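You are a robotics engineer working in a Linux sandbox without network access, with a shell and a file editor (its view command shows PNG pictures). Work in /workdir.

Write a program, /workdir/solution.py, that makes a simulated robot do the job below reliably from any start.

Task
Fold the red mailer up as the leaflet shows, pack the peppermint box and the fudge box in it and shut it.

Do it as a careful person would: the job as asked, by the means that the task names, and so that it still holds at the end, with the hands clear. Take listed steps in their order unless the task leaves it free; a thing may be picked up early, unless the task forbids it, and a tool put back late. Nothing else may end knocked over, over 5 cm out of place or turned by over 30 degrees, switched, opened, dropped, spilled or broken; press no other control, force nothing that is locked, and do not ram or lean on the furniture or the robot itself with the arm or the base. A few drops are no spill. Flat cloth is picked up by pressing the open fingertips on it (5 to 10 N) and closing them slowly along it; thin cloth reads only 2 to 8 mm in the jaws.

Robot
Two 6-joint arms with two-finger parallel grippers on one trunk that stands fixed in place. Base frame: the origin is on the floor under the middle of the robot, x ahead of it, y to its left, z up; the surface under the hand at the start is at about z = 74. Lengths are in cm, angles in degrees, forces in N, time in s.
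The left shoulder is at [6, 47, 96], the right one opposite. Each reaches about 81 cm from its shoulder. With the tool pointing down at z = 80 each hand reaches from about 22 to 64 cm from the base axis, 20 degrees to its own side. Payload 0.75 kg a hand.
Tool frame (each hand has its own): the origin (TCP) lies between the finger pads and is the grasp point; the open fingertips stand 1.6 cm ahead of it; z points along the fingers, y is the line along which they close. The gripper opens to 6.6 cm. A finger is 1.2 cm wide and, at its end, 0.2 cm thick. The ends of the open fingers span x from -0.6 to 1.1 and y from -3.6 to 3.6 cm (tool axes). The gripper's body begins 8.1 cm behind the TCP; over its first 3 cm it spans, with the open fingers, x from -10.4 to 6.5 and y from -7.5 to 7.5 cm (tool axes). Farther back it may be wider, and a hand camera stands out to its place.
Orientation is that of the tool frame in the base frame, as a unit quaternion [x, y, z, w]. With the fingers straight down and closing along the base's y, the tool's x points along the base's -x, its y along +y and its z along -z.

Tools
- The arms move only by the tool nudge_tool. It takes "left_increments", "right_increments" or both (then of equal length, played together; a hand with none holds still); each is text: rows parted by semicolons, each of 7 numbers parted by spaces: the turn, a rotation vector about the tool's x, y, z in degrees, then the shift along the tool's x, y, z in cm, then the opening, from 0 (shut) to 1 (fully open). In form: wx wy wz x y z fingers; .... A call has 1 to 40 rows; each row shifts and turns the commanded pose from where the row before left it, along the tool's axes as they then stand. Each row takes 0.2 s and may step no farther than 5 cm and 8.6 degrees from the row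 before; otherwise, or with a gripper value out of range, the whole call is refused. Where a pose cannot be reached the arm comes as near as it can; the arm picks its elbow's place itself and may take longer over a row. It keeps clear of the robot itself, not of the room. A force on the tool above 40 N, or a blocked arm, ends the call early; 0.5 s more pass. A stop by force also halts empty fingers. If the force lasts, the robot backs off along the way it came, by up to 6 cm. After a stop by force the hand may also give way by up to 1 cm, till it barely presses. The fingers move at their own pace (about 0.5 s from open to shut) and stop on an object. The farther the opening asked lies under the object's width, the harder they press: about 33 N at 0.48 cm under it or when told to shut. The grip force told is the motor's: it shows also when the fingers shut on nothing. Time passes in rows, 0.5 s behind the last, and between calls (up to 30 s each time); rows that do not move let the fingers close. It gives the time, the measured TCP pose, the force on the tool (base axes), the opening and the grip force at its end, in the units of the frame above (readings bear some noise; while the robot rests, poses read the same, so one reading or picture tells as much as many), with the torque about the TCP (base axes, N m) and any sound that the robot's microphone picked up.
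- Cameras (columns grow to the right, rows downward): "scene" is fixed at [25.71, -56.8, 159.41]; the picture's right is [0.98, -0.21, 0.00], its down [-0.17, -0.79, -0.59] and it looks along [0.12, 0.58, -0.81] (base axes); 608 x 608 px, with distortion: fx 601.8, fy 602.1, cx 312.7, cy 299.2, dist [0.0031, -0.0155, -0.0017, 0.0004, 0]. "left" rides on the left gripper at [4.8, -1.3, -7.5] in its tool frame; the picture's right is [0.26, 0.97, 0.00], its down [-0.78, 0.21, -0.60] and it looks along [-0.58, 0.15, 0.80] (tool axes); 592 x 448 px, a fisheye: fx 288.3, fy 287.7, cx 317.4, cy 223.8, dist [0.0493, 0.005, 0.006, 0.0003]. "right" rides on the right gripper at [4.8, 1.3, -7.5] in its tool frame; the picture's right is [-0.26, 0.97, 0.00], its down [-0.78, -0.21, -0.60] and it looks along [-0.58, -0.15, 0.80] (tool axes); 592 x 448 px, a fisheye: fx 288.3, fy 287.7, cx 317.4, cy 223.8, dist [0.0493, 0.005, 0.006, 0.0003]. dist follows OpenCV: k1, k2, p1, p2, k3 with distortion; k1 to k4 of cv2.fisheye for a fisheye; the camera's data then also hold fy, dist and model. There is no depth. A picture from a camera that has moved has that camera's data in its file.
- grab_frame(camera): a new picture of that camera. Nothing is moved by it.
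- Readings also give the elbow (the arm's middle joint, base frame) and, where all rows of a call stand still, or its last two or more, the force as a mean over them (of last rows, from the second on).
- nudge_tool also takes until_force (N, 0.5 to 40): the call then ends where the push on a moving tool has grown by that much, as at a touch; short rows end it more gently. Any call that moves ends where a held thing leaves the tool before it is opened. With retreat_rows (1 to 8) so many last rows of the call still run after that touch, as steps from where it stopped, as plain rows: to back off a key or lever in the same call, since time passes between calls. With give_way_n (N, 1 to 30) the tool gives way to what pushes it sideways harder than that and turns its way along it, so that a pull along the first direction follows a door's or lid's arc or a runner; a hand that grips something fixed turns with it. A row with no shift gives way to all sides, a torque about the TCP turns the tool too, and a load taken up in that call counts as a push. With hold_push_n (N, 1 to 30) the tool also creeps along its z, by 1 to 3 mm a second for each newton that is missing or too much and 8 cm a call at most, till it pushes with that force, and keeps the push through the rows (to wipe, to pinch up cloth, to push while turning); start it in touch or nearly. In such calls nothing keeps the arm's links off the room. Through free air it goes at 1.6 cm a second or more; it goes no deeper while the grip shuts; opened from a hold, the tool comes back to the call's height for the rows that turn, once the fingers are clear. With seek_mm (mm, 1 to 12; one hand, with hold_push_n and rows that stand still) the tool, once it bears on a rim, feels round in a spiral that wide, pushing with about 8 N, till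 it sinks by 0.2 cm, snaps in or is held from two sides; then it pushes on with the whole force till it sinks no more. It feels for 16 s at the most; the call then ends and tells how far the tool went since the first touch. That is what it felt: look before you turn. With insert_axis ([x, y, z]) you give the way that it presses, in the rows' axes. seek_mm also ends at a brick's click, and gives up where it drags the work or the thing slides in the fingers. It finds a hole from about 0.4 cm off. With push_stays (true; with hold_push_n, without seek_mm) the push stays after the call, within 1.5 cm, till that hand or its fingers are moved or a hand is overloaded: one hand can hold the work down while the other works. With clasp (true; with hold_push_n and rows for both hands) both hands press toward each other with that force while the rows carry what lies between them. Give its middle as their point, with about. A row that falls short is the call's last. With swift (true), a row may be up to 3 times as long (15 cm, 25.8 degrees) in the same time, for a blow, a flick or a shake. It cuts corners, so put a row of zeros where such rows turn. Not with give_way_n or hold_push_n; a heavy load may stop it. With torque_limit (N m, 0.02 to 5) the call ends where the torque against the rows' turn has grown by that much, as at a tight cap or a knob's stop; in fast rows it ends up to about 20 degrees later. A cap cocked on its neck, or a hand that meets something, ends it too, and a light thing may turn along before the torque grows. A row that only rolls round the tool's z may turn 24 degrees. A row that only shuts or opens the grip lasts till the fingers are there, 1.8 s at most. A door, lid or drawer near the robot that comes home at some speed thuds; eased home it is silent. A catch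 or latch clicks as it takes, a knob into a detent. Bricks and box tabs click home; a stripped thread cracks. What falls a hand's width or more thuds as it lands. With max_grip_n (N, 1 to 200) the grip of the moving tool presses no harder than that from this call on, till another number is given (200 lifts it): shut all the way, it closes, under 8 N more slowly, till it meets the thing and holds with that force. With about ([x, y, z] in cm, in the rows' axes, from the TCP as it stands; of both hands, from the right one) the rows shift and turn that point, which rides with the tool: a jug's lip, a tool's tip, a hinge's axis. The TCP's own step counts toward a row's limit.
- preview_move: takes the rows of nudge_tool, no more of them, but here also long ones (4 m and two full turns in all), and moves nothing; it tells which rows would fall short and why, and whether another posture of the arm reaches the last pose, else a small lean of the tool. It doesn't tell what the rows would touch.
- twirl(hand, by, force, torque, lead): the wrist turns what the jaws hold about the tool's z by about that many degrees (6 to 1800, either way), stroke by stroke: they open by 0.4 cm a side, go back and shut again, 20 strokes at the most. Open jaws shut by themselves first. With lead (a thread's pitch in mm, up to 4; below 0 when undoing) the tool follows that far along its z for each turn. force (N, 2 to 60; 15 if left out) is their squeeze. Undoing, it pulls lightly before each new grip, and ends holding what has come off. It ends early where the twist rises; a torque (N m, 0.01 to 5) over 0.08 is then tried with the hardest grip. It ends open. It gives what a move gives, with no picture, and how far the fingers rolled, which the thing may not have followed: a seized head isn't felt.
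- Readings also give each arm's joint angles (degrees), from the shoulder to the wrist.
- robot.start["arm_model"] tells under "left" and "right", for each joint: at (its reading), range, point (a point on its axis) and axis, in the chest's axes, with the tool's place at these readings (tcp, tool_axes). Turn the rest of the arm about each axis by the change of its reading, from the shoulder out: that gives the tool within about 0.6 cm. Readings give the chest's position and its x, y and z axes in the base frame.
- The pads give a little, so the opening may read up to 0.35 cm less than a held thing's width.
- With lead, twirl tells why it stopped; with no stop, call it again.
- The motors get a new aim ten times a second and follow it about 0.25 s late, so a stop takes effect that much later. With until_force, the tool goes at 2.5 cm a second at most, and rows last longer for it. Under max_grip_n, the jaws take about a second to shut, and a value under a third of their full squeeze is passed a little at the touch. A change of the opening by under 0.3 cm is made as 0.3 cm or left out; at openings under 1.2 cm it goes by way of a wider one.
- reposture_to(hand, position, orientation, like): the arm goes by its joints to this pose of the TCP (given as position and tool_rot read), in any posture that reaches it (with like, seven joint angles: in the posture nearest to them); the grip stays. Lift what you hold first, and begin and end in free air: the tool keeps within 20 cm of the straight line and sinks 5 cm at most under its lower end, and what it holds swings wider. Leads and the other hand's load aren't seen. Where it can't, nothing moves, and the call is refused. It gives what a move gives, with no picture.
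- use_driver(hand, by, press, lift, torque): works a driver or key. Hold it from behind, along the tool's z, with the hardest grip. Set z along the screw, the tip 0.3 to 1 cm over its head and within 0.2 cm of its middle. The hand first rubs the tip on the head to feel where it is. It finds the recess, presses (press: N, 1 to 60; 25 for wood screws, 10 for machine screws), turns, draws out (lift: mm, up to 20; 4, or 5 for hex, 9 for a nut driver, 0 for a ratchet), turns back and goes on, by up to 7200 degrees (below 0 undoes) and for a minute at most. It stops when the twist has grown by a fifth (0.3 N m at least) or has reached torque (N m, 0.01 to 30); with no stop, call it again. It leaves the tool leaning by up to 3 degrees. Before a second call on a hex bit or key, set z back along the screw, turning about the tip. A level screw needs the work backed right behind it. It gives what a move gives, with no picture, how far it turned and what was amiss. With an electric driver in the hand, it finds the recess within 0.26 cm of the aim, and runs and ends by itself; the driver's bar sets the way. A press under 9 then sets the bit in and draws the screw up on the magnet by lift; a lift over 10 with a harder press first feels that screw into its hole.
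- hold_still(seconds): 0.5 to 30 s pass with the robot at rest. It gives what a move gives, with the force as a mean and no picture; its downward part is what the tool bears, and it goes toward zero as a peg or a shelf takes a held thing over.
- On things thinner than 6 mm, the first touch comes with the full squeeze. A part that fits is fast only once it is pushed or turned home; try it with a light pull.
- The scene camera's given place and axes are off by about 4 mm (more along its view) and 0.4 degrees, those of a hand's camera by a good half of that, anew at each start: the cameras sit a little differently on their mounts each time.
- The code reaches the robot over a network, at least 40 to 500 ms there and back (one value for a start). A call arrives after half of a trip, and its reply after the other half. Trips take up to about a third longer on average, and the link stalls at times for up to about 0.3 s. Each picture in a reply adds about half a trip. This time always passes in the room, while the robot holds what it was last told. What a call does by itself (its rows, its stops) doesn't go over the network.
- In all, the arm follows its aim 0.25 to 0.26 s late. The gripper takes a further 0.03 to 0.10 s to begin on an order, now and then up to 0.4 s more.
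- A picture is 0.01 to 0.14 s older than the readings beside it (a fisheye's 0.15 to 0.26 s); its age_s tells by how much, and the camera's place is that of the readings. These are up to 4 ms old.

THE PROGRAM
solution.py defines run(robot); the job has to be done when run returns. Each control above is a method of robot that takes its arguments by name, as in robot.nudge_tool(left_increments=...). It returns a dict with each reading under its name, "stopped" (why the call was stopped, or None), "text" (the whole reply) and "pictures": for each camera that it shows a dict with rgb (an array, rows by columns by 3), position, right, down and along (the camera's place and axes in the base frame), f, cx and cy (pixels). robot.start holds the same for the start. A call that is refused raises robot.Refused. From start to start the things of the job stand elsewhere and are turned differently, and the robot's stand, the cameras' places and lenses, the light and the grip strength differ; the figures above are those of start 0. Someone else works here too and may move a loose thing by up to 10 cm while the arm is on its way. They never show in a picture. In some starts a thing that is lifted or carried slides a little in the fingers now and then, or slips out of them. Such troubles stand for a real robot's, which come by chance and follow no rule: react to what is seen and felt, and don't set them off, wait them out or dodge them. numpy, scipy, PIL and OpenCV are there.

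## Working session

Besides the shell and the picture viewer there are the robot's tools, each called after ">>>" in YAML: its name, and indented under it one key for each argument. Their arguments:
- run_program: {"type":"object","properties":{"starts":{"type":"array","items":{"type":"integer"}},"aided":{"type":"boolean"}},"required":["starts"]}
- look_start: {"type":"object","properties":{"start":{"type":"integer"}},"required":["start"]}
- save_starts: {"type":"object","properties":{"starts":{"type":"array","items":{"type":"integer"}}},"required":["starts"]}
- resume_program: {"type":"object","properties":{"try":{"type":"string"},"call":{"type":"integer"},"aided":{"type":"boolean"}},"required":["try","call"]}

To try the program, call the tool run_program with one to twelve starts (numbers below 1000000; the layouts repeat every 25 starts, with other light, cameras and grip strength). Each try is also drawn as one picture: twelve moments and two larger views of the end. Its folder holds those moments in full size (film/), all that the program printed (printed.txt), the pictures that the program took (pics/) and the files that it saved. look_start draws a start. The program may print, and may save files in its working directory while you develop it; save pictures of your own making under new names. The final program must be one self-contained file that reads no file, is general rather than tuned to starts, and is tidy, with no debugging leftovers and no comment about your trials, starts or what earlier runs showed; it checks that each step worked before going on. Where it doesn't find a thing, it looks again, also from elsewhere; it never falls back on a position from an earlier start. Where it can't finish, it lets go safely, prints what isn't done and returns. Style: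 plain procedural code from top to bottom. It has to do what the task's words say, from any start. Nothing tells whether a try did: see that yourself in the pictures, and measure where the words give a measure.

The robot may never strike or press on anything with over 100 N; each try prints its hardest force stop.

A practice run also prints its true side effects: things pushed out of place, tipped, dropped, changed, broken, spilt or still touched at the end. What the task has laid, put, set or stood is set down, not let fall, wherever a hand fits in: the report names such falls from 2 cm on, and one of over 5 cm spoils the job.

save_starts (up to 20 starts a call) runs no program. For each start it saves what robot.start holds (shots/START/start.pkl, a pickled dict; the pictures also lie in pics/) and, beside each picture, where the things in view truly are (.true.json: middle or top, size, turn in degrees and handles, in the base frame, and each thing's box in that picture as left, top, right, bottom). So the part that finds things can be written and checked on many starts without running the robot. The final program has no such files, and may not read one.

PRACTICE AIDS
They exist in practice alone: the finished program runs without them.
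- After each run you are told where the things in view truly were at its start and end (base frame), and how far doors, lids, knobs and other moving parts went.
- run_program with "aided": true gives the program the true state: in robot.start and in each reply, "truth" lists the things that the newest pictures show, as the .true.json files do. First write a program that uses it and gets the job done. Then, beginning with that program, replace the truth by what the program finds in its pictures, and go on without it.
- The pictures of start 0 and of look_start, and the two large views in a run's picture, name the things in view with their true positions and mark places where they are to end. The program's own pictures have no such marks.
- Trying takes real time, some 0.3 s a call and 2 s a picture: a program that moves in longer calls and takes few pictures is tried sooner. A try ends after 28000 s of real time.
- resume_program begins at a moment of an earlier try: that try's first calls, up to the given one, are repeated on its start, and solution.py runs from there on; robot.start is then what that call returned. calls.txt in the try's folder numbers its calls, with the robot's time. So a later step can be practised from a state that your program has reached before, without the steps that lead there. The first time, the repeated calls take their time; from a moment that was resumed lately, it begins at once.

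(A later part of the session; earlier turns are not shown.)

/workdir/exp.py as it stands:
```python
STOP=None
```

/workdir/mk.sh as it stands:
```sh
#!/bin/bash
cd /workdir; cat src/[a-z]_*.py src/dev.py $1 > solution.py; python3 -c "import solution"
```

```bash
cd /workdir && cat src/f_fold.py
```

```text
# ---------------------------------------------------------------- the back ears
FLAT_PLACE = A([31.2, -4, -2 * RAD])


def lift_ear(hand):
    """Bends a flat back ear up: one fingertip, set on the table, closes onto the cut edge and carries it up."""
    outward, R = A([0., SIDE[hand], 0]), leaning(hand, 7)
    outside = stance((8.3, SIDE[hand] * 15.5, 0), R, 1, SIDE[hand])
    move(hand, shifted(outside, 8 * UP), shifted(outside, 1.5 * UP))
    settle(hand, tries=1)
    move(hand, shifted(outside, 0.6 * UP), step=0.3)
    move(hand, shifted(outside, -0.2 * UP), step=0.1)
    set_grip(hand, 0, squeeze=15)
    state('closed', [hand])
    start, opening = where(hand)[0], max(width(hand) / (2 * JAW) - 0.2, 0.1)
    S['arm'][hand]['opening'] = opening
    ways = [np.cos(a) * outward + np.sin(a) * UP for a in np.linspace(4, 48, 12) * RAD]
    move(hand, *[(start + 5.38 * (way - outward), R, opening, -8 * way) for way in ways], step=0.16, squeeze=7)
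    state('arc', [hand])
    set_grip(hand, 1)
    move(hand, shifted(aimed(hand), 2.7 * outward), step=1)


def lay_ear_over(hand):
    """Goes under a lifted back ear and lays it right over, so that it springs back to upright."""
    s, ear = SIDE[hand], hand + ' back ear'

    def at(angle, reach=3.9):
        point = on_panel(ear, (8.3, s * (EAR + reach), 0), **{ear: angle})
        return stance(point, leaning(hand, np.interp(angle, [50, 130], [45, 25])), 0.6, s)
    hold_down(other(hand), 8.3, -s * 3, 22)
    if S['fold'][ear] < 15:
        lift_ear(hand)
    move(hand, at(22, 8), at(7, 7))
    move(hand, at(9, 5), at(18, 4.2), *map(at, np.linspace(30, 174, 17)), step=0.6)
    state('pushed')
    wait(3)
    move(hand, *map(at, np.linspace(174, 75, 10)), step=0.8)
    move(hand, drawn_back(aimed(hand), 9))
    lift_off(other(hand), by=12)


def fold_back_ear(hand):
    ear = hand + ' back ear'
    for attempt in range(5):
        drag_to(FLAT_PLACE, 2.5)
        if not tried(lay_ear_over, hand):
            withdraw(*HANDS)
        locate(HANDS, OVER_BLANK, (), angles_of(ear, 0, 10, 20, 35, 55, 100))
        if S['fold'][ear] == 100:
            return
        note('RETRY', ear, S['fold'][ear])
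    raise Trouble('the %s does not fold' % ear)


def lay_out():
    """Slides the blank to where both hands can work on it."""
    locate(HANDS, OVER_BLANK)
    drag_to(FLAT_PLACE, 1)


# ---------------------------------------------------------------- the front wall
def ear_grip(hand, angle, lag, shallow=0):
    """The stance that pinches a folded back ear with the back wall at an angle; the hand leans by that less lag."""
    ear = hand + ' back ear'
    point = on_panel(ear, (8.7, SIDE[hand] * (EAR + 2.7), CARD / 2), back=angle, floor=0, **{ear: 90})
    return drawn_back(stance(point, ry((lag - angle) * RAD) @ leaning(hand, 0)), shallow)


def swing_back_wall(hand, start, end, *grip):
    move(hand, *[ear_grip(hand, angle, *grip) for angle in np.linspace(start, end, 19)], step=0.5)


def front_grip(hand, tip, angle, height=3.75):
    """The stance that pinches the front wall from its top edge, with the floor tipped up by some angle."""
    s = SIDE[hand]
    R = tool([np.cos(4 * RAD), -s * np.sin(4 * RAD), 0], [0, 0, s])
    return riding('front', stance((-FLOOR - height, s * 1.4, CARD / 2), R), floor=tip, front=angle)


def front_approach(hand, tip, short, opening):
    """The hand short of the tipped, unfolded front wall, steep enough to clear the robot's platform."""
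    point = on_panel('front', (-9.4 - short, SIDE[hand] * 1.4, CARD / 2), floor=tip, front=0)
    return stance(point, front_grip(hand, 63, 0)[1], opening)


def tip_up(hand):
    """Creases the back wall by its ear, then lays it down again, which tips floor and front wall off the table."""
    helper, start = other(hand), S['fold']['back']
    hold_down(helper, -4.5, SIDE[helper] * 3, 30)
    move(hand, drawn_back(ear_grip(hand, start, 30), 7, 0.8))
    if not pinch(hand, ear_grip(hand, start, 30), 1):
        return False
    swing_back_wall(hand, start, 85, 30)
    state('raised')
    wait(15)
    swing_back_wall(hand, 85, 46, 30)
    lift_off(helper, by=12)
    move(helper, front_approach(helper, 42, 7, 1))
    swing_back_wall(hand, 46, -2, 30)
    return pinches(hand, 1)


def take_front_wall(hand):
    for attempt in range(3):
        scan(look(hand), [{'floor': tip, 'back': tip} for tip in range(26, 58)])
        tip = S['fold']['floor']
        state('tipped %d' % tip)
        move(hand, front_approach(hand, tip, 4, 0.75), front_approach(hand, tip, 0, 0.75), step=1.2)
        set_grip(hand, 0)
        state('pinched')
        if pinches(hand, 1):
            return True
        note('RETRY front pinch')
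        set_grip(hand, 0.75)
        move(hand, front_approach(hand, 42, 7, 1), step=1.2)
    return False


def overfold_front_wall(hand):
    """Bends the front wall far over, so that it stays nearly upright, and holds the mailer by it."""
    helper, s, tip = other(hand), SIDE[hand], S['fold']['floor']
    set_grip(helper, 0.8)
    move(helper, shifted(aimed(helper), 6 * UP), shifted(aimed(helper), [0, -s * 16, 9]))
    settle(helper)

    def carry(keys, height, press):
        steps = [key for a, b in zip(keys, keys[1:]) for key in np.linspace(a, b, 6)[1:]]
        move(hand, *[shifted(carried(front_grip(hand, *key[:2], height), key[2:]), 0, -press * UP) for key in steps],
             step=0.6)
        place_mailer(*keys[-1][2:])
        state('carried')
        if not pinches(hand, 1):
            raise Trouble('the front wall slipped out of the fingers')
    near, there = (30.5, s * 5, s * 8 * RAD), (36, s * 2, s * 10 * RAD)
    carry([(tip - 4, 67 - tip, *mailer_place()), (25, 58, 32, *near[1:]), (8, 84, *near), (3, 90, *near)], 3.75, 0)
    set_down(hand, 5)
    height = where(hand)[0][2] - CARD / 2
    carry([(0, 93, *near), (0, 125, *near), (0, 148, *near)], height, 3)
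    for _ in range(2):
        tried(set_down, hand, 7)
        wait(30)
        state('held')
    carry([(0, 148, *near), (2, 105, *near), (2, 100, *there), (0, 88, *there)], height, 0)
    S['fold'].update(floor=0, front=88, back=18)
    grip = shifted(aimed(hand), 0, -3 * UP)
    leaned = [pivoted(grip, drawn_back(grip, 0.8)[0], rx(-s * lean * RAD)) for lean in (0, 26, 23)]
    move(hand, *leaned, squeeze=8)
    move(hand, leaned[-1], squeeze=200)
    set_down(hand, 3)


def fold_front_wall():
    for attempt in range(3):
        if tried(tip_up, 'right') and tried(take_front_wall, 'left'):
            return overfold_front_wall('left')
        note('RETRY tip up')
        withdraw(*HANDS)
        S['fold']['floor'] = 0
        locate(HANDS, OVER_BLANK, (), angles_of('back', *range(0, 50, 4)))
        drag_to(FLAT_PLACE, 2.5)
    raise Trouble('the front wall cannot be taken')


# ---------------------------------------------------------------- the front ears and the back wall
BACK_UPRIGHT = 88


def sweep_and_clamp(hand, path, point):
    """One finger of the open gripper sweeps a tab round; closing then clamps it against its wall, at a point."""
    move(hand, path[0], step=1.2)
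    move(hand, *path[1:], step=0.6)
    state('swept')
    move(hand, stance(point, path[0][1]), step=0.4, squeeze=10)
    set_grip(hand, 0)
    state('clamped')
    return pinches(hand, 2)


def ear_sweep(hand):
    return [stance((u, SIDE[hand] * v, 3), leaning(hand, 30, 0, 90), 0.85, -SIDE[hand])
            for u, v in ((-8.6, 12.6), (-6.3, 12.6), (-3.6, 12.2), (-2, 10.2), (-1.9, 8), (-2.6, 6.5))]


def clamp_front_ear(hand):
    s = SIDE[hand]
    for attempt in range(3):
        move(hand, shifted(ear_sweep(hand)[0], [3, s * 4, 10], opening=1))
        check(hand, ('front', 'back'))
        move(hand, shifted(ear_sweep(hand)[0], [0, s * 2, 4]))
        if tried(sweep_and_clamp, hand, ear_sweep(hand), (-5.45, s * 6.5, 3)):
            S['fold'][hand + ' front ear'] = 172
            return
        note('RETRY front ear')
        withdraw(hand)
    raise Trouble('the %s front ear does not fold' % hand)


def leave_front_ear(hand):
    move(hand, *ear_sweep(hand)[:2:-1], step=0.6)
    move(hand, shifted(aimed(hand), [0, SIDE[hand] * 5, 10], opening=1))
    S['fold'][hand + ' front ear'] = 100


def raise_back_wall(hand):
    """Turns the back wall upright by its ear, with the hand's camera clear of the front wall.

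    A wall that lies too low for such a grip is first bent up and let go, so that it comes to rest higher."""
    def grip(lean):
        return min(S['fold']['back'] + lean, 57), 0.7
    for attempt in range(6):
        move(hand, drawn_back(ear_grip(hand, S['fold']['back'], *grip(15)), 7.3, 1))
        check(hand, ('back', hand + ' back ear'), angles_of('back', *range(8, 90, 6)))
        back = S['fold']['back']
        if tried(pinch, hand, ear_grip(hand, back, *grip(26)), 1):
            if back > 29 - 3 * attempt:
                swing_back_wall(hand, back, BACK_UPRIGHT, *grip(26))
                move(hand, shifted(aimed(hand), -0.2 * UP), step=0.1)
                S['fold'].update({'back': BACK_UPRIGHT, hand + ' back ear': 90})
                state('back upright')
                return
            swing_back_wall(hand, back, back + 60, *grip(26))
            state('back bent')
            wait(15)
            swing_back_wall(hand, back + 60, 35, *grip(26))
            S['fold']['back'] = 32
        back_off(hand, 8)
    raise Trouble('the %s back ear cannot be taken' % hand)


def stand_back_wall(hand):
    """Folds the far front ear in, and raises the back wall while that ear is held."""
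    helper = other(hand)
    clamp_front_ear(helper)
    back_off(hand, 7)
    raise_back_wall(hand)
    leave_front_ear(helper)
    check(helper, ('front', 'back', helper + ' front ear', helper + ' back ear'), angles_of('back', *range(46, 100, 6)))
    keep_back_wall(hand)


def fit_back_wall(views):
    """Takes on the back wall's angle that most edges agree with: upright, if that does about as well."""
    place, fits = mailer_place(), []
    for angle in range(BACK_UPRIGHT, 39, -12):
        place_mailer(*place)
        S['fold']['back'] = angle
        count = fit_mailer(views, ('back',)).sum() + 10 * (angle == BACK_UPRIGHT)
        fits.append((count, S['fold']['back'], *mailer_place()))
    _, S['fold']['back'], *place = max(fits)
    place_mailer(*place)


def keep_back_wall(hand):
    """Keeps the held back wall just short of upright, clear of the side wall's top, as the other hand sees it."""
    for attempt in range(3):
        fit_back_wall(look(other(hand)))
        belief('back seen')
        miss = BACK_UPRIGHT - S['fold']['back']
        if pinches(hand, 1) and 22 < np.arcsin(aimed(hand)[1][0, 2]) / RAD + miss < 41:
            if abs(miss) > 2:
                move(hand, pivoted(aimed(hand), A([FLOOR, 0, CARD / 2]), ry(-miss * RAD)), step=0.2)
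            S['fold']['back'] = BACK_UPRIGHT
            return
        note('RETRY back wall', miss)
        back_off(hand, 8)
        S['fold']['back'] = 40
        raise_back_wall(hand)
    raise Trouble('the back wall does not stand')


# ---------------------------------------------------------------- the side walls
# Angles of the outer wall, the top strip and the inner wall in the shapes that a side wall rests in.
FLAT, LIFTED, STANDING, HALF_ROLLED, CLOSED = (0, 0, 0), (22, 2, 1), (48, 5, 3), (52, 36, 72), (90, 88, 92)
# Angles of the inner wall as it is rolled down, and how far from its crease the finger is then.
ROLL = (30, 5.1), (48, 5.4), (62, 5.5)


def side_creases(hand, shape):
    return {hand + ' ' + name: angle for name, angle in zip(('outer', 'top', 'inner'), shape)}


def on_side(hand, shape, u, reach):
    """A point on the outer face of an inner wall."""
    return on_panel(hand + ' inner', (u, SIDE[hand] * (16.8 + reach), 0), **side_creases(hand, shape))


def start_side(hand):
    """Goes under a side wall while the other hand tips the mailer, and bends it up until it stays standing."""
    s, helper = SIDE[hand], other(hand)

    def at(outer, bend, lean):
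        R = ry(-np.interp(outer, [35, 88], [0, 22]) * RAD) @ leaning(hand, lean)
        return stance(on_side(hand, (outer, bend, bend), -2, 4.4), R, 0.6, s)
    under, grip = stance([-2, s * 22, 0.6], leaning(hand, 45), 0.6, s), aimed(helper)
    path = [at(*key) for key in ((8, 4, 45), (20, 5, 45), (35, 7, 45), (55, 8, 40), (75, 9, 30), (88, 14, 20))]
    move(hand, shifted(under, [0, s * 4, 7]), shifted(under, [0, s * 3.5, 0.5]))
    move(helper, shifted(pivoted(grip, A([0, -s * SIDE_WALL, 0]), rx(s * 5 * RAD)), 0.2 * UP), step=0.3)
    try:
        settle(hand, tries=1)
        move(hand, shifted(under, [0, s * 2, 0]), under, path[0], step=0.6)
        state('under')
    finally:
        move(helper, grip, step=0.3)
    move(hand, *path[1:], step=0.6)
    state('pushed')
    wait(3)
    move(hand, *path[:1:-1], step=1)
    move(hand, shifted(aimed(hand), [0, s * 4, 7]))


def rolling(hand, shape, reach=4.8, backed=False):
    """The stance with the inner finger on the inner wall, and the outer one wide open or backing the outer wall."""
    point = on_side(hand, shape, 0, reach)
    opening = (SIDE_WALL + 0.5 - abs(point[1])) / (2 * JAW) if backed else 1
    return stance(point, wall_grip(hand, 0, 0, 14)[1], opening, SIDE[hand])


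def roll_side(hand):
    """Pushes a standing side wall upright and rolls its inner wall over the ears."""
    first = shifted(rolling(hand, (42, 3, 3)), [0, SIDE[hand] * 2.5, 0])
    move(hand, shifted(first, 7 * UP), first)
    settle(hand, tries=2)
    shapes = (60, 7, 7), (75, 9, 9), (88, 15, 12), (89, 45, 12), (88, 70, 12), (88, 95, 12)
    move(hand, *[rolling(hand, shape) for shape in shapes], step=0.6)
    move(hand, *[rolling(hand, (88, 95, inner), reach) for inner, reach in ROLL], step=0.6)
    close_side(hand)


def roll_side_again(hand):
    """Pushes a half rolled side wall upright with the outer finger, so that the inner one comes onto it."""
    s = SIDE[hand]
    outside, inside = (ry(-14 * RAD) @ leaning(hand, 24, 0, roll) for roll in (218, 204))
    move(hand, stance((0, s * 19, 12), outside, 1, -s), stance((0, s * 18, 4.5), outside, 1, -s))
    settle(hand, tries=1)
    move(hand, stance((0, s * 10.3, 5.2), inside, 0.9, -s), step=0.5)
    state('upright')
    move(hand, *[rolling(hand, (88, 95, inner), reach, True) for inner, reach in ((12, 4.6), *ROLL)], step=0.25)
    close_side(hand)


def close_side(hand):
    """Draws the inner wall's foot across the floor, pinches the double wall and strokes its tabs into their slots."""
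    s, R = SIDE[hand], wall_grip(hand, 0, 0, 14)[1]
    state('rolled')
    for v, opening in ((7.4, 0.6), (7.72, 0.4), (8.04, 0.3), (8.36, 0.2), (8.54, 0.2)):
        move(hand, stance((0, s * v, 1.2), R, min(opening, aimed(hand)[2]), s), step=0.25, squeeze=200)
    state('drawn')
    move(hand, stance((0, s * EAR, 1.2), R), step=0.25, squeeze=10)
    wait(1)
    state('pinched g%.0f' % S['reading'][hand + '_grip_force'])
    for force in (12, 17, 22, 24):
        if S['clicks'] or where(hand)[0][2] < 0.6:
            break
        move(hand, pressing(hand, force), step=0.05, squeeze=10)
        wait(0.5)
        state('stroked %d' % S['clicks'])
    move(hand, pressing(hand, 0))
    v = where(hand)[0][1]
    set_grip(hand, 0.5)
    move(hand, stance((0.3, v, 9), R, 0.5), step=1)
    state('released')


def press_side(hand):
    """Presses on the top of a closed side wall, which takes its tabs home."""
    top = stance((-1, SIDE[hand] * 9.3, 6.7), ry(-22 * RAD) @ leaning(hand, 0, 0, 90))
    move(hand, shifted(top, 2.5 * UP))
    settle(hand, tries=2)
    move(hand, shifted(top, 0.8 * UP), step=0.6)
    move(hand, shifted(top, -0.1 * UP), step=0.15)
    for force in (10, 18):
        move(hand, pressing(hand, force), step=0.05)
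        state('pressed %d' % S['clicks'])
    lift_off(hand)


def fold_side(hand, keep_hold):
    """Folds a side wall, step by step as it is seen to stand, until its tabs have clicked and are pressed home."""
    steps = {FLAT: start_side, LIFTED: start_side, STANDING: roll_side, HALF_ROLLED: roll_side_again,
             CLOSED: press_side}
    S['clicks'], presses, clicked = 0, 0, False
    for attempt in range(10):
        move(hand, shifted(aimed(hand), max(13 - aimed(hand)[0][2], 0) * UP, opening=1), viewing(hand, *OVER_CORNER))
        check(hand, (), [side_creases(hand, shape) for shape in steps])
        shape = tuple(S['fold'][name] for name in side_creases(hand, FLAT))
        state('seen %s' % (shape,))
        if shape == CLOSED and (clicked and presses or presses == 3):
            S['fold'].update({hand + ' front ear': 90, hand + ' back ear': 90})
            return
        if shape != CLOSED:
            keep_hold(other(hand))
        clicked = S['clicks'] > 0
        if not tried(steps[shape], hand):
            withdraw(hand)
        presses = presses + 1 if shape == CLOSED else 0
    raise Trouble('the %s side wall does not lock' % hand)


def keep_side_wall(hand):
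    if not pinches(hand, 2):
        note('RETRY side hold')
        withdraw(hand)
        locate([hand], OVER_CORNER)
        take_wall(hand, 0, 3, 14)


def hand_over(hand):
    """Takes the mailer by the finished side wall, turns it for the other hand, and has that fold its front ear."""
    helper = other(hand)
    take_wall(hand, 0, 3, 14)
    back_off(helper, 7)
    move(helper, shifted(aimed(helper), [0, SIDE[helper] * 6, 6]))
    carry_to(hand, A([38, SIDE[hand] * 2, SIDE[hand] * 9 * RAD]))
    keep_side_wall(hand)
    S['fold'][helper + ' back ear'] = 95
    clamp_front_ear(helper)
    wait(3)
    leave_front_ear(helper)


def set_out_for_packing(hand):
    carry_to(hand, PACKING_PLACE)
    back_off(hand, 9)
    stand_by(*HANDS)
```

```bash
cd /workdir && ./mk.sh exp.py && python3 -c "import ast;ast.parse(open('solution.py').read())" && cat sm.sh && cat strip.py && python3 strip.py
```

```text
#!/bin/bash
# summary of the last run: per start the last stage and anything flagged
cd /workdir; n=${1:-$(ls runs | tail -1 | cut -c1-3)}; for d in runs/${n}_*; do echo "# ${d#runs/} $(grep '^==' $d/log.txt | tail -1 | cut -d' ' -f2,5,6) $(tail -1 $d/printed.txt | cut -c1-120)"; grep -E '^(BAD|TROUBLE|ODD|RETRY)' $d/log.txt | sed -E "s/; the commanded pose is now the measured one//; s/the held thing left the tool/LEFT/; s/the force on the tool passed its limit at/FORCE/" | cut -c1-130 | head -${2:-8}; done
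"""src/[a-z]_*.py -> final.py without debug lines"""
import glob,re,ast,sys
out=[]
for f in sorted(glob.glob('/workdir/src/[a-z]_*.py')):
    for l in open(f).read().split('\n')[:-1]:
        if re.match(r'\s*(state|note|belief|keep|note_call|note_heard)\(',l): continue
        out.append(l)
s='\n'.join(out).rstrip('\n')+'\n'
ast.parse(s)
for i,l in enumerate(s.split('\n')):
    if len(l)>120: print('long',i+1,l)
    if re.search(r'\b(state|note|belief|keep)\(',l): print('debug',i+1,l)
open('/workdir/final.py','w').write(s); print(len(out),'lines')
1653 lines
```

>>> run_program:
  starts: [7,8,19,5,10,12,14,15,18,20,21,24]
  aided: true

```text
start 7: the program ran to its end; ended at 1336 s after 615 calls; force stops 0; side effects: none; picture: runs/072_start7/film.png
truly, at the start (base frame, cm): red mailer middle [35.3, -4.2, 74.1], turned -81.0 degrees; peppermint box middle [45.3, 26.8, 74.8], turned -57.0 degrees; red mailer inside top [35.7, -4.2, 74.3], turned -81.0 degrees; fudge box middle [53.4, -30.3, 74.9], turned 10.0 degrees; red mailer right wall top middle [38.0, -20.5, 74.1], turned to 0.0 degrees (shut 90.0, open 0.0); red mailer right inner wall middle [38.6, -23.9, 74.1], turned to 0.0 degrees (shut 90.0, open 0.0); red mailer right outer wall middle [37.4, -17.1, 74.1], turned to -0.0 degrees (shut 90.0, open 0.0); red mailer right front ear middle [28.7, -17.5, 74.1], turned to -0.0 degrees (shut 90.0, open 0.0); red mailer right back ear middle [45.8, -14.7, 74.1], turned to 0.0 degrees (shut 90.0, open 0.0); red mailer left front ear middle [24.8, 6.2, 74.1], turned to -0.0 degrees (shut 90.0, open 0.0); red mailer left wall top middle [32.6, 12.0, 74.1], turned to 0.0 degrees (shut 90.0, open 0.0); red mailer left outer wall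 middle [33.2, 8.6, 74.1], turned to -0.0 degrees (shut 90.0, open 0.0); red mailer left inner wall middle [32.0, 15.4, 74.1], turned to 0.0 degrees (shut 90.0, open 0.0); red mailer front wall middle [26.6, -5.7, 74.1], turned to 0.0 degrees (shut 90.0, open 0.0); red mailer left back ear middle [41.9, 9.0, 74.1], turned to 0.0 degrees (shut 90.0, open 0.0); red mailer back wall middle [44.0, -2.8, 74.1], turned to -0.0 degrees (shut 90.0, open 0.0)
truly, at the end (base frame, cm): red mailer left wall top middle [38.1, 9.5, 80.5], turned to 85.5 degrees (shut 90.0, open 0.0); red mailer right wall top middle [38.0, -9.5, 80.5], turned to 83.2 degrees (shut 90.0, open 0.0); red mailer left outer wall middle [38.1, 9.8, 77.3], turned to 89.6 degrees (shut 90.0, open 0.0); red mailer right outer wall middle [38.0, -9.9, 77.3], turned to 89.6 degrees (shut 90.0, open 0.0); red mailer left inner wall middle [38.0, 9.1, 77.4], turned to 93.8 degrees (shut 90.0, open 0.0); red mailer right inner wall middle [38.0, -9.2, 77.4], turned to 96.1 degrees (shut 90.0, open 0.0); red mailer left lid wing middle [38.2, 8.1, 78.0], turned to 103.1 degrees (shut 90.0, open 0.0); red mailer lid middle [38.1, 0.0, 80.2], turned to 91.5 degrees (shut 90.0, open 0.0); red mailer front wall middle [32.3, 0.0, 77.3], turned to 89.4 degrees (shut 90.0, open 0.0); red mailer tuck flap middle [32.6, 0.0, 77.2], turned to 88.1 degrees (shut 90.0, open 0.0); red mailer back wall middle [43.6, 0.0, 77.3], turned to 90.9 degrees (shut 90.0, open 0.0)
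truly, parts that move: red mailer right wall top turns from 90 (shut) to 0 (open) degrees: 0 at the start, 0 to 86.5 on the way, 83.2 at the end; red mailer right inner wall turns from 90 (shut) to 0 (open) degrees: 0 at the start, 0 to 110.3 on the way, 96.1 at the end; red mailer right outer wall turns from 90 (shut) to 0 (open) degrees: -0 at the start, -0 to 90.6 on the way, 89.6 at the end; red mailer right front ear turns from 90 (shut) to 0 (open) degrees: -0 at the start, -18.3 to 172 on the way, 89.7 at the end; red mailer right back ear turns from 90 (shut) to 0 (open) degrees: 0 at the start, -0.1 to 172 on the way, 89.6 at the end; red mailer left front ear turns from 90 (shut) to 0 (open) degrees: -0 at the start, -18.3 to 172 on the way, 89.5 at the end; red mailer left wall top turns from 90 (shut) to 0 (open) degrees: 0 at the start, 0 to 99 on the way, 85.5 at the end; red mailer left outer wall turns from 90 (shut) to 0 (open) degrees: -0 at the start, -0 to 90.6 on the way, 89.6 at the end

start 8: the program ran to its end; ended at 1432 s after 639 calls; force stops 0; side effects: none; picture: runs/072_start8/film.png
truly, at the start (base frame, cm): red mailer middle [33.4, -6.8, 74.1], turned -93.0 degrees; peppermint box middle [28.7, 28.8, 74.8], turned -50.0 degrees; red mailer inside top [33.8, -6.8, 74.3], turned -93.0 degrees; fudge box middle [24.2, -44.9, 74.9], turned -22.0 degrees; red mailer left outer wall middle [34.1, 6.2, 74.1], turned to -0.0 degrees (shut 90.0, open 0.0); red mailer left wall top middle [34.3, 9.7, 74.1], turned to 0.0 degrees (shut 90.0, open 0.0); red mailer left inner wall middle [34.5, 13.1, 74.1], turned to 0.0 degrees (shut 90.0, open 0.0); red mailer left back ear middle [42.7, 4.7, 74.1], turned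 to 0.0 degrees (shut 90.0, open 0.0); red mailer left front ear middle [25.4, 5.7, 74.1], turned to -0.0 degrees (shut 90.0, open 0.0); red mailer back wall middle [42.2, -7.3, 74.1], turned to -0.0 degrees (shut 90.0, open 0.0); red mailer front wall middle [24.6, -6.3, 74.1], turned to 0.0 degrees (shut 90.0, open 0.0); red mailer left lid wing middle [51.5, 3.2, 74.1], turned to 0.0 degrees (shut 90.0, open 0.0); red mailer right wall top middle [32.4, -23.2, 74.1], turned to 0.0 degrees (shut 90.0, open 0.0); red mailer right inner wall middle [32.2, -26.6, 74.1], turned to 0.0 degrees (shut 90.0, open 0.0); red mailer right outer wall middle [32.6, -19.7, 74.1], turned to -0.0 degrees (shut 90.0, open 0.0); red mailer right back ear middle [41.4, -19.2, 74.1], turned to 0.0 degrees (shut 90.0, open 0.0)
truly, at the end (base frame, cm): red mailer left wall top middle [38.0, 9.4, 80.5], turned to 85.6 degrees (shut 90.0, open 0.0); red mailer right wall top middle [37.6, -9.6, 80.5], turned to 83.1 degrees (shut 90.0, open 0.0); red mailer left outer wall middle [38.0, 9.8, 77.3], turned to 89.6 degrees (shut 90.0, open 0.0); red mailer left inner wall middle [38.0, 9.1, 77.4], turned to 93.7 degrees (shut 90.0, open 0.0); red mailer right outer wall middle [37.6, -9.9, 77.3], turned to 89.6 degrees (shut 90.0, open 0.0); red mailer right inner wall middle [37.6, -9.2, 77.4], turned to 96.2 degrees (shut 90.0, open 0.0); red mailer lid middle [37.9, -0.1, 80.2], turned to 91.4 degrees (shut 90.0, open 0.0); red mailer front wall middle [32.2, 0.1, 77.3], turned to 89.4 degrees (shut 90.0, open 0.0); red mailer tuck flap middle [32.5, 0.0, 77.2], turned to 88.1 degrees (shut 90.0, open 0.0); red mailer back wall middle [43.4, -0.2, 77.3], turned to 91.0 degrees (shut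 90.0, open 0.0)
truly, parts that move: red mailer left outer wall turns from 90 (shut) to 0 (open) degrees: -0 at the start, -0 to 90.6 on the way, 89.6 at the end; red mailer left wall top turns from 90 (shut) to 0 (open) degrees: 0 at the start, 0 to 98.9 on the way, 85.6 at the end; red mailer left inner wall turns from 90 (shut) to 0 (open) degrees: 0 at the start, 0 to 109.8 on the way, 93.7 at the end; red mailer left back ear turns from 90 (shut) to 0 (open) degrees: 0 at the start, 0 to 172 on the way, 89.6 at the end; red mailer left front ear turns from 90 (shut) to 0 (open) degrees: -0 at the start, -16.6 to 172 on the way, 89.5 at the end; red mailer back wall turns from 90 (shut) to 0 (open) degrees: -0 at the start, -0.4 to 91.2 on the way, 91 at the end; red mailer front wall turns from 90 (shut) to 0 (open) degrees: 0 at the start, 0 to 143.9 on the way, 89.4 at the end; red mailer left lid wing turns from 90 (shut) to 0 (open) degrees: 0 at the start, 0 to 172 on the way, 103.2 at the end

start 19: the program ran to its end; ended at 1163 s after 583 calls; force stops 0; side effects: none; picture: runs/072_start19/film.png
truly, at the start (base frame, cm): red mailer middle [31.6, 7.1, 74.1], turned -109.0 degrees; peppermint box middle [38.3, 47.4, 74.8], turned -6.0 degrees; red mailer inside top [31.9, 7.0, 74.3], turned -109.0 degrees; fudge box middle [43.9, -38.4, 74.9], turned 65.0 degrees; red mailer left wall top middle [36.9, 22.7, 74.1], turned to 0.0 degrees (shut 90.0, open 0.0); red mailer left outer wall middle [35.8, 19.4, 74.1], turned to -0.0 degrees (shut 90.0, open 0.0); red mailer left inner wall middle [38.1, 26.0, 74.1], turned to 0.0 degrees (shut 90.0, open 0.0); red mailer left front ear middle [27.3, 21.3, 74.1], turned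 to -0.0 degrees (shut 90.0, open 0.0); red mailer left back ear middle [43.7, 15.7, 74.1], turned to 0.0 degrees (shut 90.0, open 0.0); red mailer right outer wall middle [27.3, -5.1, 74.1], turned to -0.0 degrees (shut 90.0, open 0.0); red mailer right wall top middle [26.2, -8.4, 74.1], turned to 0.0 degrees (shut 90.0, open 0.0); red mailer right inner wall middle [25.1, -11.7, 74.1], turned to 0.0 degrees (shut 90.0, open 0.0); red mailer right back ear middle [35.8, -7.0, 74.1], turned to 0.0 degrees (shut 90.0, open 0.0); red mailer right front ear middle [19.5, -1.4, 74.1], turned to -0.0 degrees (shut 90.0, open 0.0); red mailer front wall middle [23.3, 10.0, 74.1], turned to 0.0 degrees (shut 90.0, open 0.0); red mailer back wall middle [39.9, 4.3, 74.1], turned to -0.0 degrees (shut 90.0, open 0.0)
truly, at the end (base frame, cm): red mailer left wall top middle [37.6, 9.5, 80.4], turned to 90.9 degrees (shut 90.0, open 0.0); red mailer right wall top middle [37.3, -9.6, 80.5], turned to 83.3 degrees (shut 90.0, open 0.0); red mailer left outer wall middle [37.6, 9.8, 77.3], turned to 89.6 degrees (shut 90.0, open 0.0); red mailer left inner wall middle [37.6, 9.1, 77.3], turned to 88.4 degrees (shut 90.0, open 0.0); red mailer right outer wall middle [37.3, -9.9, 77.3], turned to 89.6 degrees (shut 90.0, open 0.0); red mailer left lid wing middle [37.7, 8.1, 78.0], turned to 103.1 degrees (shut 90.0, open 0.0); red mailer right inner wall middle [37.3, -9.2, 77.4], turned to 96.0 degrees (shut 90.0, open 0.0); red mailer lid middle [37.5, -0.1, 80.2], turned to 91.5 degrees (shut 90.0, open 0.0); red mailer front wall middle [31.8, 0.0, 77.3], turned to 89.5 degrees (shut 90.0, open 0.0); red mailer tuck flap middle [32.1, 0.0, 77.2], turned to 88.1 degrees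 (shut 90.0, open 0.0); red mailer back wall middle [43.0, -0.2, 77.3], turned to 90.9 degrees (shut 90.0, open 0.0)
truly, parts that move: red mailer left wall top turns from 90 (shut) to 0 (open) degrees: 0 at the start, 0 to 98.9 on the way, 90.9 at the end; red mailer left outer wall turns from 90 (shut) to 0 (open) degrees: -0 at the start, -0 to 90.6 on the way, 89.6 at the end; red mailer left inner wall turns from 90 (shut) to 0 (open) degrees: 0 at the start, 0 to 109.1 on the way, 88.4 at the end; red mailer left front ear turns from 90 (shut) to 0 (open) degrees: -0 at the start, -22 to 172 on the way, 89.6 at the end; red mailer left back ear turns from 90 (shut) to 0 (open) degrees: 0 at the start, 0 to 172 on the way, 89.5 at the end; red mailer right outer wall turns from 90 (shut) to 0 (open) degrees: -0 at the start, -0 to 90.5 on the way, 89.6 at the end; red mailer right wall top turns from 90 (shut) to 0 (open) degrees: 0 at the start, 0 to 97.8 on the way, 83.3 at the end; red mailer right inner wall turns from 90 (shut) to 0 (open) degrees: 0 at the start, 0 to 109 on the way, 96 at the end

start 5: the program ran to its end; ended at 1427 s after 628 calls; force stops 0; side effects: none; picture: runs/072_start5/film.png
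truly, at the start (base frame, cm): red mailer middle [32.1, -2.2, 74.1], turned -61.0 degrees; peppermint box middle [39.0, 27.7, 74.8], turned 39.0 degrees; red mailer inside top [32.4, -2.0, 74.3], turned -61.0 degrees; fudge box middle [33.1, -41.6, 74.9], turned -71.0 degrees; red mailer left back ear middle [33.7, 12.5, 74.1], turned to 0.0 degrees (shut 90.0, open 0.0); red mailer left outer wall middle [25.7, 9.1, 74.1], turned to -0.0 degrees (shut 90.0, open 0.0); red mailer left wall top middle [24.0, 12.1, 74.1], turned to 0.0 degrees (shut 90.0, open 0.0); red mailer left lid wing middle [41.9, 16.0, 74.1], turned to 0.0 degrees (shut 90.0, open 0.0); red mailer left inner wall middle [22.3, 15.1, 74.1], turned to 0.0 degrees (shut 90.0, open 0.0); red mailer back wall middle [39.7, 2.1, 74.1], turned to -0.0 degrees (shut 90.0, open 0.0); red mailer lid middle [47.3, 6.3, 74.1], turned to -0.0 degrees (shut 90.0, open 0.0); red mailer left front ear middle [18.6, 3.9, 74.1], turned to -0.0 degrees (shut 90.0, open 0.0); red mailer right front ear middle [30.4, -17.0, 74.1], turned to -0.0 degrees (shut 90.0, open 0.0); red mailer right outer wall middle [38.5, -13.6, 74.1], turned to -0.0 degrees (shut 90.0, open 0.0); red mailer right wall top middle [40.2, -16.6, 74.1], turned to 0.0 degrees (shut 90.0, open 0.0); red mailer front wall middle [24.4, -6.6, 74.1], turned to 0.0 degrees (shut 90.0, open 0.0)
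truly, at the end (base frame, cm): red mailer right wall top middle [38.7, -10.3, 80.5], turned to 82.7 degrees (shut 90.0, open 0.0); red mailer left wall top middle [38.6, 8.7, 80.5], turned to 87.0 degrees (shut 90.0, open 0.0); red mailer right outer wall middle [38.7, -10.7, 77.3], turned to 89.6 degrees (shut 90.0, open 0.0); red mailer right inner wall middle [38.7, -9.9, 77.4], turned to 96.6 degrees (shut 90.0, open 0.0); red mailer left outer wall middle [38.6, 9.0, 77.3], turned to 89.6 degrees (shut 90.0, open 0.0); red mailer left inner wall middle [38.6, 8.3, 77.4], turned to 92.3 degrees (shut 90.0, open 0.0); red mailer left lid wing middle [38.7, 7.4, 78.0], turned to 103.2 degrees (shut 90.0, open 0.0); red mailer lid middle [38.7, -0.8, 80.2], turned to 91.3 degrees (shut 90.0, open 0.0); red mailer front wall middle [33.0, -0.8, 77.3], turned to 89.3 degrees (shut 90.0, open 0.0); red mailer tuck flap middle [33.3, -0.8, 77.2], turned to 88.3 degrees (shut 90.0, open 0.0); red mailer back wall middle [44.2, -0.8, 77.3], turned to 91.1 degrees (shut 90.0, open 0.0)
truly, parts that move: red mailer left back ear turns from 90 (shut) to 0 (open) degrees: 0 at the start, -0.1 to 172 on the way, 89.5 at the end; red mailer left outer wall turns from 90 (shut) to 0 (open) degrees: -0 at the start, -0 to 90.6 on the way, 89.6 at the end; red mailer left wall top turns from 90 (shut) to 0 (open) degrees: 0 at the start, 0 to 98.8 on the way, 87 at the end; red mailer left lid wing turns from 90 (shut) to 0 (open) degrees: 0 at the start, 0 to 172 on the way, 103.2 at the end; red mailer left inner wall turns from 90 (shut) to 0 (open) degrees: 0 at the start, 0 to 109.5 on the way, 92.3 at the end; red mailer back wall turns from 90 (shut) to 0 (open) degrees: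 -0 at the start, -0.2 to 91.1 on the way, 91.1 at the end; red mailer lid turns from 90 (shut) to 0 (open) degrees: -0 at the start, -5.3 to 91.3 on the way, 91.3 at the end; red mailer left front ear turns from 90 (shut) to 0 (open) degrees: -0 at the start, -15.5 to 172 on the way, 89.5 at the end

start 10: the program ran to its end; ended at 1212 s after 571 calls; force stops 0; side effects: none; picture: runs/072_start10/film.png
truly, at the start (base frame, cm): red mailer middle [32.6, -1.6, 74.1], turned -98.0 degrees; peppermint box middle [40.9, 43.0, 74.8], turned -106.0 degrees; red mailer inside top [33.0, -1.7, 74.3], turned -98.0 degrees; fudge box middle [30.5, -36.5, 74.9], turned 171.0 degrees; red mailer left outer wall middle [34.4, 11.3, 74.1], turned to -0.0 degrees (shut 90.0, open 0.0); red mailer left wall top middle [34.9, 14.7, 74.1], turned to 0.0 degrees (shut 90.0, open 0.0); red mailer left inner wall middle [35.3, 18.1, 74.1], turned to 0.0 degrees (shut 90.0, open 0.0); red mailer left front ear middle [25.7, 11.5, 74.1], turned to -0.0 degrees (shut 90.0, open 0.0); red mailer left back ear middle [42.8, 9.1, 74.1], turned to 0.0 degrees (shut 90.0, open 0.0); red mailer front wall middle [23.9, -0.4, 74.1], turned to 0.0 degrees (shut 90.0, open 0.0); red mailer back wall middle [41.4, -2.8, 74.1], turned to -0.0 degrees (shut 90.0, open 0.0); red mailer left lid wing middle [51.4, 6.9, 74.1], turned to 0.0 degrees (shut 90.0, open 0.0); red mailer right outer wall middle [30.8, -14.5, 74.1], turned to -0.0 degrees (shut 90.0, open 0.0); red mailer right wall top middle [30.4, -17.9, 74.1], turned to 0.0 degrees (shut 90.0, open 0.0); red mailer right inner wall middle [29.9, -21.3, 74.1], turned to 0.0 degrees (shut 90.0, open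 0.0); red mailer right back ear middle [39.6, -14.7, 74.1], turned to 0.0 degrees (shut 90.0, open 0.0)
truly, at the end (base frame, cm): red mailer left wall top middle [37.5, 9.7, 80.5], turned to 88.1 degrees (shut 90.0, open 0.0); red mailer right wall top middle [37.6, -9.3, 80.5], turned to 85.3 degrees (shut 90.0, open 0.0); red mailer left outer wall middle [37.5, 10.0, 77.3], turned to 89.6 degrees (shut 90.0, open 0.0); red mailer left inner wall middle [37.5, 9.3, 77.4], turned to 91.3 degrees (shut 90.0, open 0.0); red mailer right outer wall middle [37.6, -9.7, 77.3], turned to 89.6 degrees (shut 90.0, open 0.0); red mailer left lid wing middle [37.6, 8.4, 78.0], turned to 103.0 degrees (shut 90.0, open 0.0); red mailer right inner wall middle [37.6, -9.0, 77.4], turned to 94.1 degrees (shut 90.0, open 0.0); red mailer right lid wing middle [37.7, -8.1, 77.9], turned to 100.5 degrees (shut 90.0, open 0.0); red mailer lid middle [37.6, 0.2, 80.2], turned to 91.5 degrees (shut 90.0, open 0.0); red mailer front wall middle [31.9, 0.1, 77.3], turned to 89.4 degrees (shut 90.0, open 0.0); red mailer tuck flap middle [32.2, 0.1, 77.2], turned to 88.1 degrees (shut 90.0, open 0.0); red mailer back wall middle [43.1, 0.2, 77.3], turned to 90.9 degrees (shut 90.0, open 0.0)
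truly, parts that move: red mailer left outer wall turns from 90 (shut) to 0 (open) degrees: -0 at the start, -0 to 90.5 on the way, 89.6 at the end; red mailer left wall top turns from 90 (shut) to 0 (open) degrees: 0 at the start, 0 to 99 on the way, 88.1 at the end; red mailer left inner wall turns from 90 (shut) to 0 (open) degrees: 0 at the start, 0 to 110.5 on the way, 91.3 at the end; red mailer left front ear turns from 90 (shut) to 0 (open) degrees: -0 at the start, -21.2 to 172 on the way, 89.5 at the end; red mailer left back ear turns from 90 (shut) to 0 (open) degrees: 0 at the start, 0 to 172 on the way, 89.5 at the end; red mailer front wall turns from 90 (shut) to 0 (open) degrees: 0 at the start, 0 to 145.6 on the way, 89.4 at the end; red mailer back wall turns from 90 (shut) to 0 (open) degrees: -0 at the start, -0.1 to 91.2 on the way, 90.9 at the end; red mailer left lid wing turns from 90 (shut) to 0 (open) degrees: 0 at the start, 0 to 172 on the way, 103 at the end

start 12: the program ran to its end; ended at 1333 s after 597 calls; force stops 0; side effects: none; picture: runs/072_start12/film.png
truly, at the start (base frame, cm): red mailer middle [30.1, -2.6, 74.1], turned -99.0 degrees; peppermint box middle [48.9, 26.4, 74.8], turned 149.0 degrees; red mailer inside top [30.5, -2.7, 74.3], turned -99.0 degrees; fudge box middle [39.5, -31.3, 74.9], turned 167.0 degrees; red mailer left wall top middle [32.8, 13.7, 74.1], turned to 0.0 degrees (shut 90.0, open 0.0); red mailer left inner wall middle [33.3, 17.0, 74.1], turned to 0.0 degrees (shut 90.0, open 0.0); red mailer left outer wall middle [32.2, 10.2, 74.1], turned to -0.0 degrees (shut 90.0, open 0.0); red mailer left back ear middle [40.6, 7.8, 74.1], turned to 0.0 degrees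 (shut 90.0, open 0.0); red mailer left front ear middle [23.5, 10.6, 74.1], turned to -0.0 degrees (shut 90.0, open 0.0); red mailer right outer wall middle [27.9, -15.4, 74.1], turned to -0.0 degrees (shut 90.0, open 0.0); red mailer right wall top middle [27.4, -18.9, 74.1], turned to 0.0 degrees (shut 90.0, open 0.0); red mailer right back ear middle [36.7, -15.9, 74.1], turned to 0.0 degrees (shut 90.0, open 0.0); red mailer right inner wall middle [26.8, -22.3, 74.1], turned to 0.0 degrees (shut 90.0, open 0.0); red mailer left lid wing middle [49.1, 5.4, 74.1], turned to 0.0 degrees (shut 90.0, open 0.0); red mailer front wall middle [21.4, -1.2, 74.1], turned to 0.0 degrees (shut 90.0, open 0.0); red mailer back wall middle [38.8, -4.0, 74.1], turned to -0.0 degrees (shut 90.0, open 0.0)
truly, at the end (base frame, cm): red mailer right wall top middle [38.0, -9.8, 80.5], turned to 83.6 degrees (shut 90.0, open 0.0); red mailer left wall top middle [38.4, 9.3, 80.5], turned to 84.7 degrees (shut 90.0, open 0.0); red mailer right outer wall middle [37.9, -10.1, 77.3], turned to 89.6 degrees (shut 90.0, open 0.0); red mailer left outer wall middle [38.4, 9.6, 77.3], turned to 89.6 degrees (shut 90.0, open 0.0); red mailer right inner wall middle [38.0, -9.4, 77.4], turned to 95.7 degrees (shut 90.0, open 0.0); red mailer left inner wall middle [38.4, 8.9, 77.4], turned to 94.6 degrees (shut 90.0, open 0.0); red mailer right lid wing middle [38.1, -8.5, 77.9], turned to 100.4 degrees (shut 90.0, open 0.0); red mailer lid middle [38.2, -0.3, 80.2], turned to 91.5 degrees (shut 90.0, open 0.0); red mailer front wall middle [32.5, -0.1, 77.3], turned to 89.4 degrees (shut 90.0, open 0.0); red mailer tuck flap middle [32.8, -0.1, 77.2], turned to 88.1 degrees (shut 90.0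, open 0.0); red mailer back wall middle [43.8, -0.4, 77.3], turned to 90.9 degrees (shut 90.0, open 0.0)
truly, parts that move: red mailer left wall top turns from 90 (shut) to 0 (open) degrees: 0 at the start, 0 to 99 on the way, 84.7 at the end; red mailer left inner wall turns from 90 (shut) to 0 (open) degrees: 0 at the start, 0 to 109.1 on the way, 94.6 at the end; red mailer left outer wall turns from 90 (shut) to 0 (open) degrees: -0 at the start, -0 to 90.5 on the way, 89.6 at the end; red mailer left back ear turns from 90 (shut) to 0 (open) degrees: 0 at the start, 0 to 172 on the way, 89.5 at the end; red mailer left front ear turns from 90 (shut) to 0 (open) degrees: -0 at the start, -22.9 to 172 on the way, 89.5 at the end; red mailer right outer wall turns from 90 (shut) to 0 (open) degrees: -0 at the start, -0 to 90.9 on the way, 89.6 at the end; red mailer right wall top turns from 90 (shut) to 0 (open) degrees: 0 at the start, 0 to 91.1 on the way, 83.6 at the end; red mailer right back ear turns from 90 (shut) to 0 (open) degrees: 0 at the start, -0.1 to 172 on the way, 89.5 at the end

start 14: the program ran to its end; ended at 1348 s after 619 calls; force stops 0; side effects: none; picture: runs/072_start14/film.png
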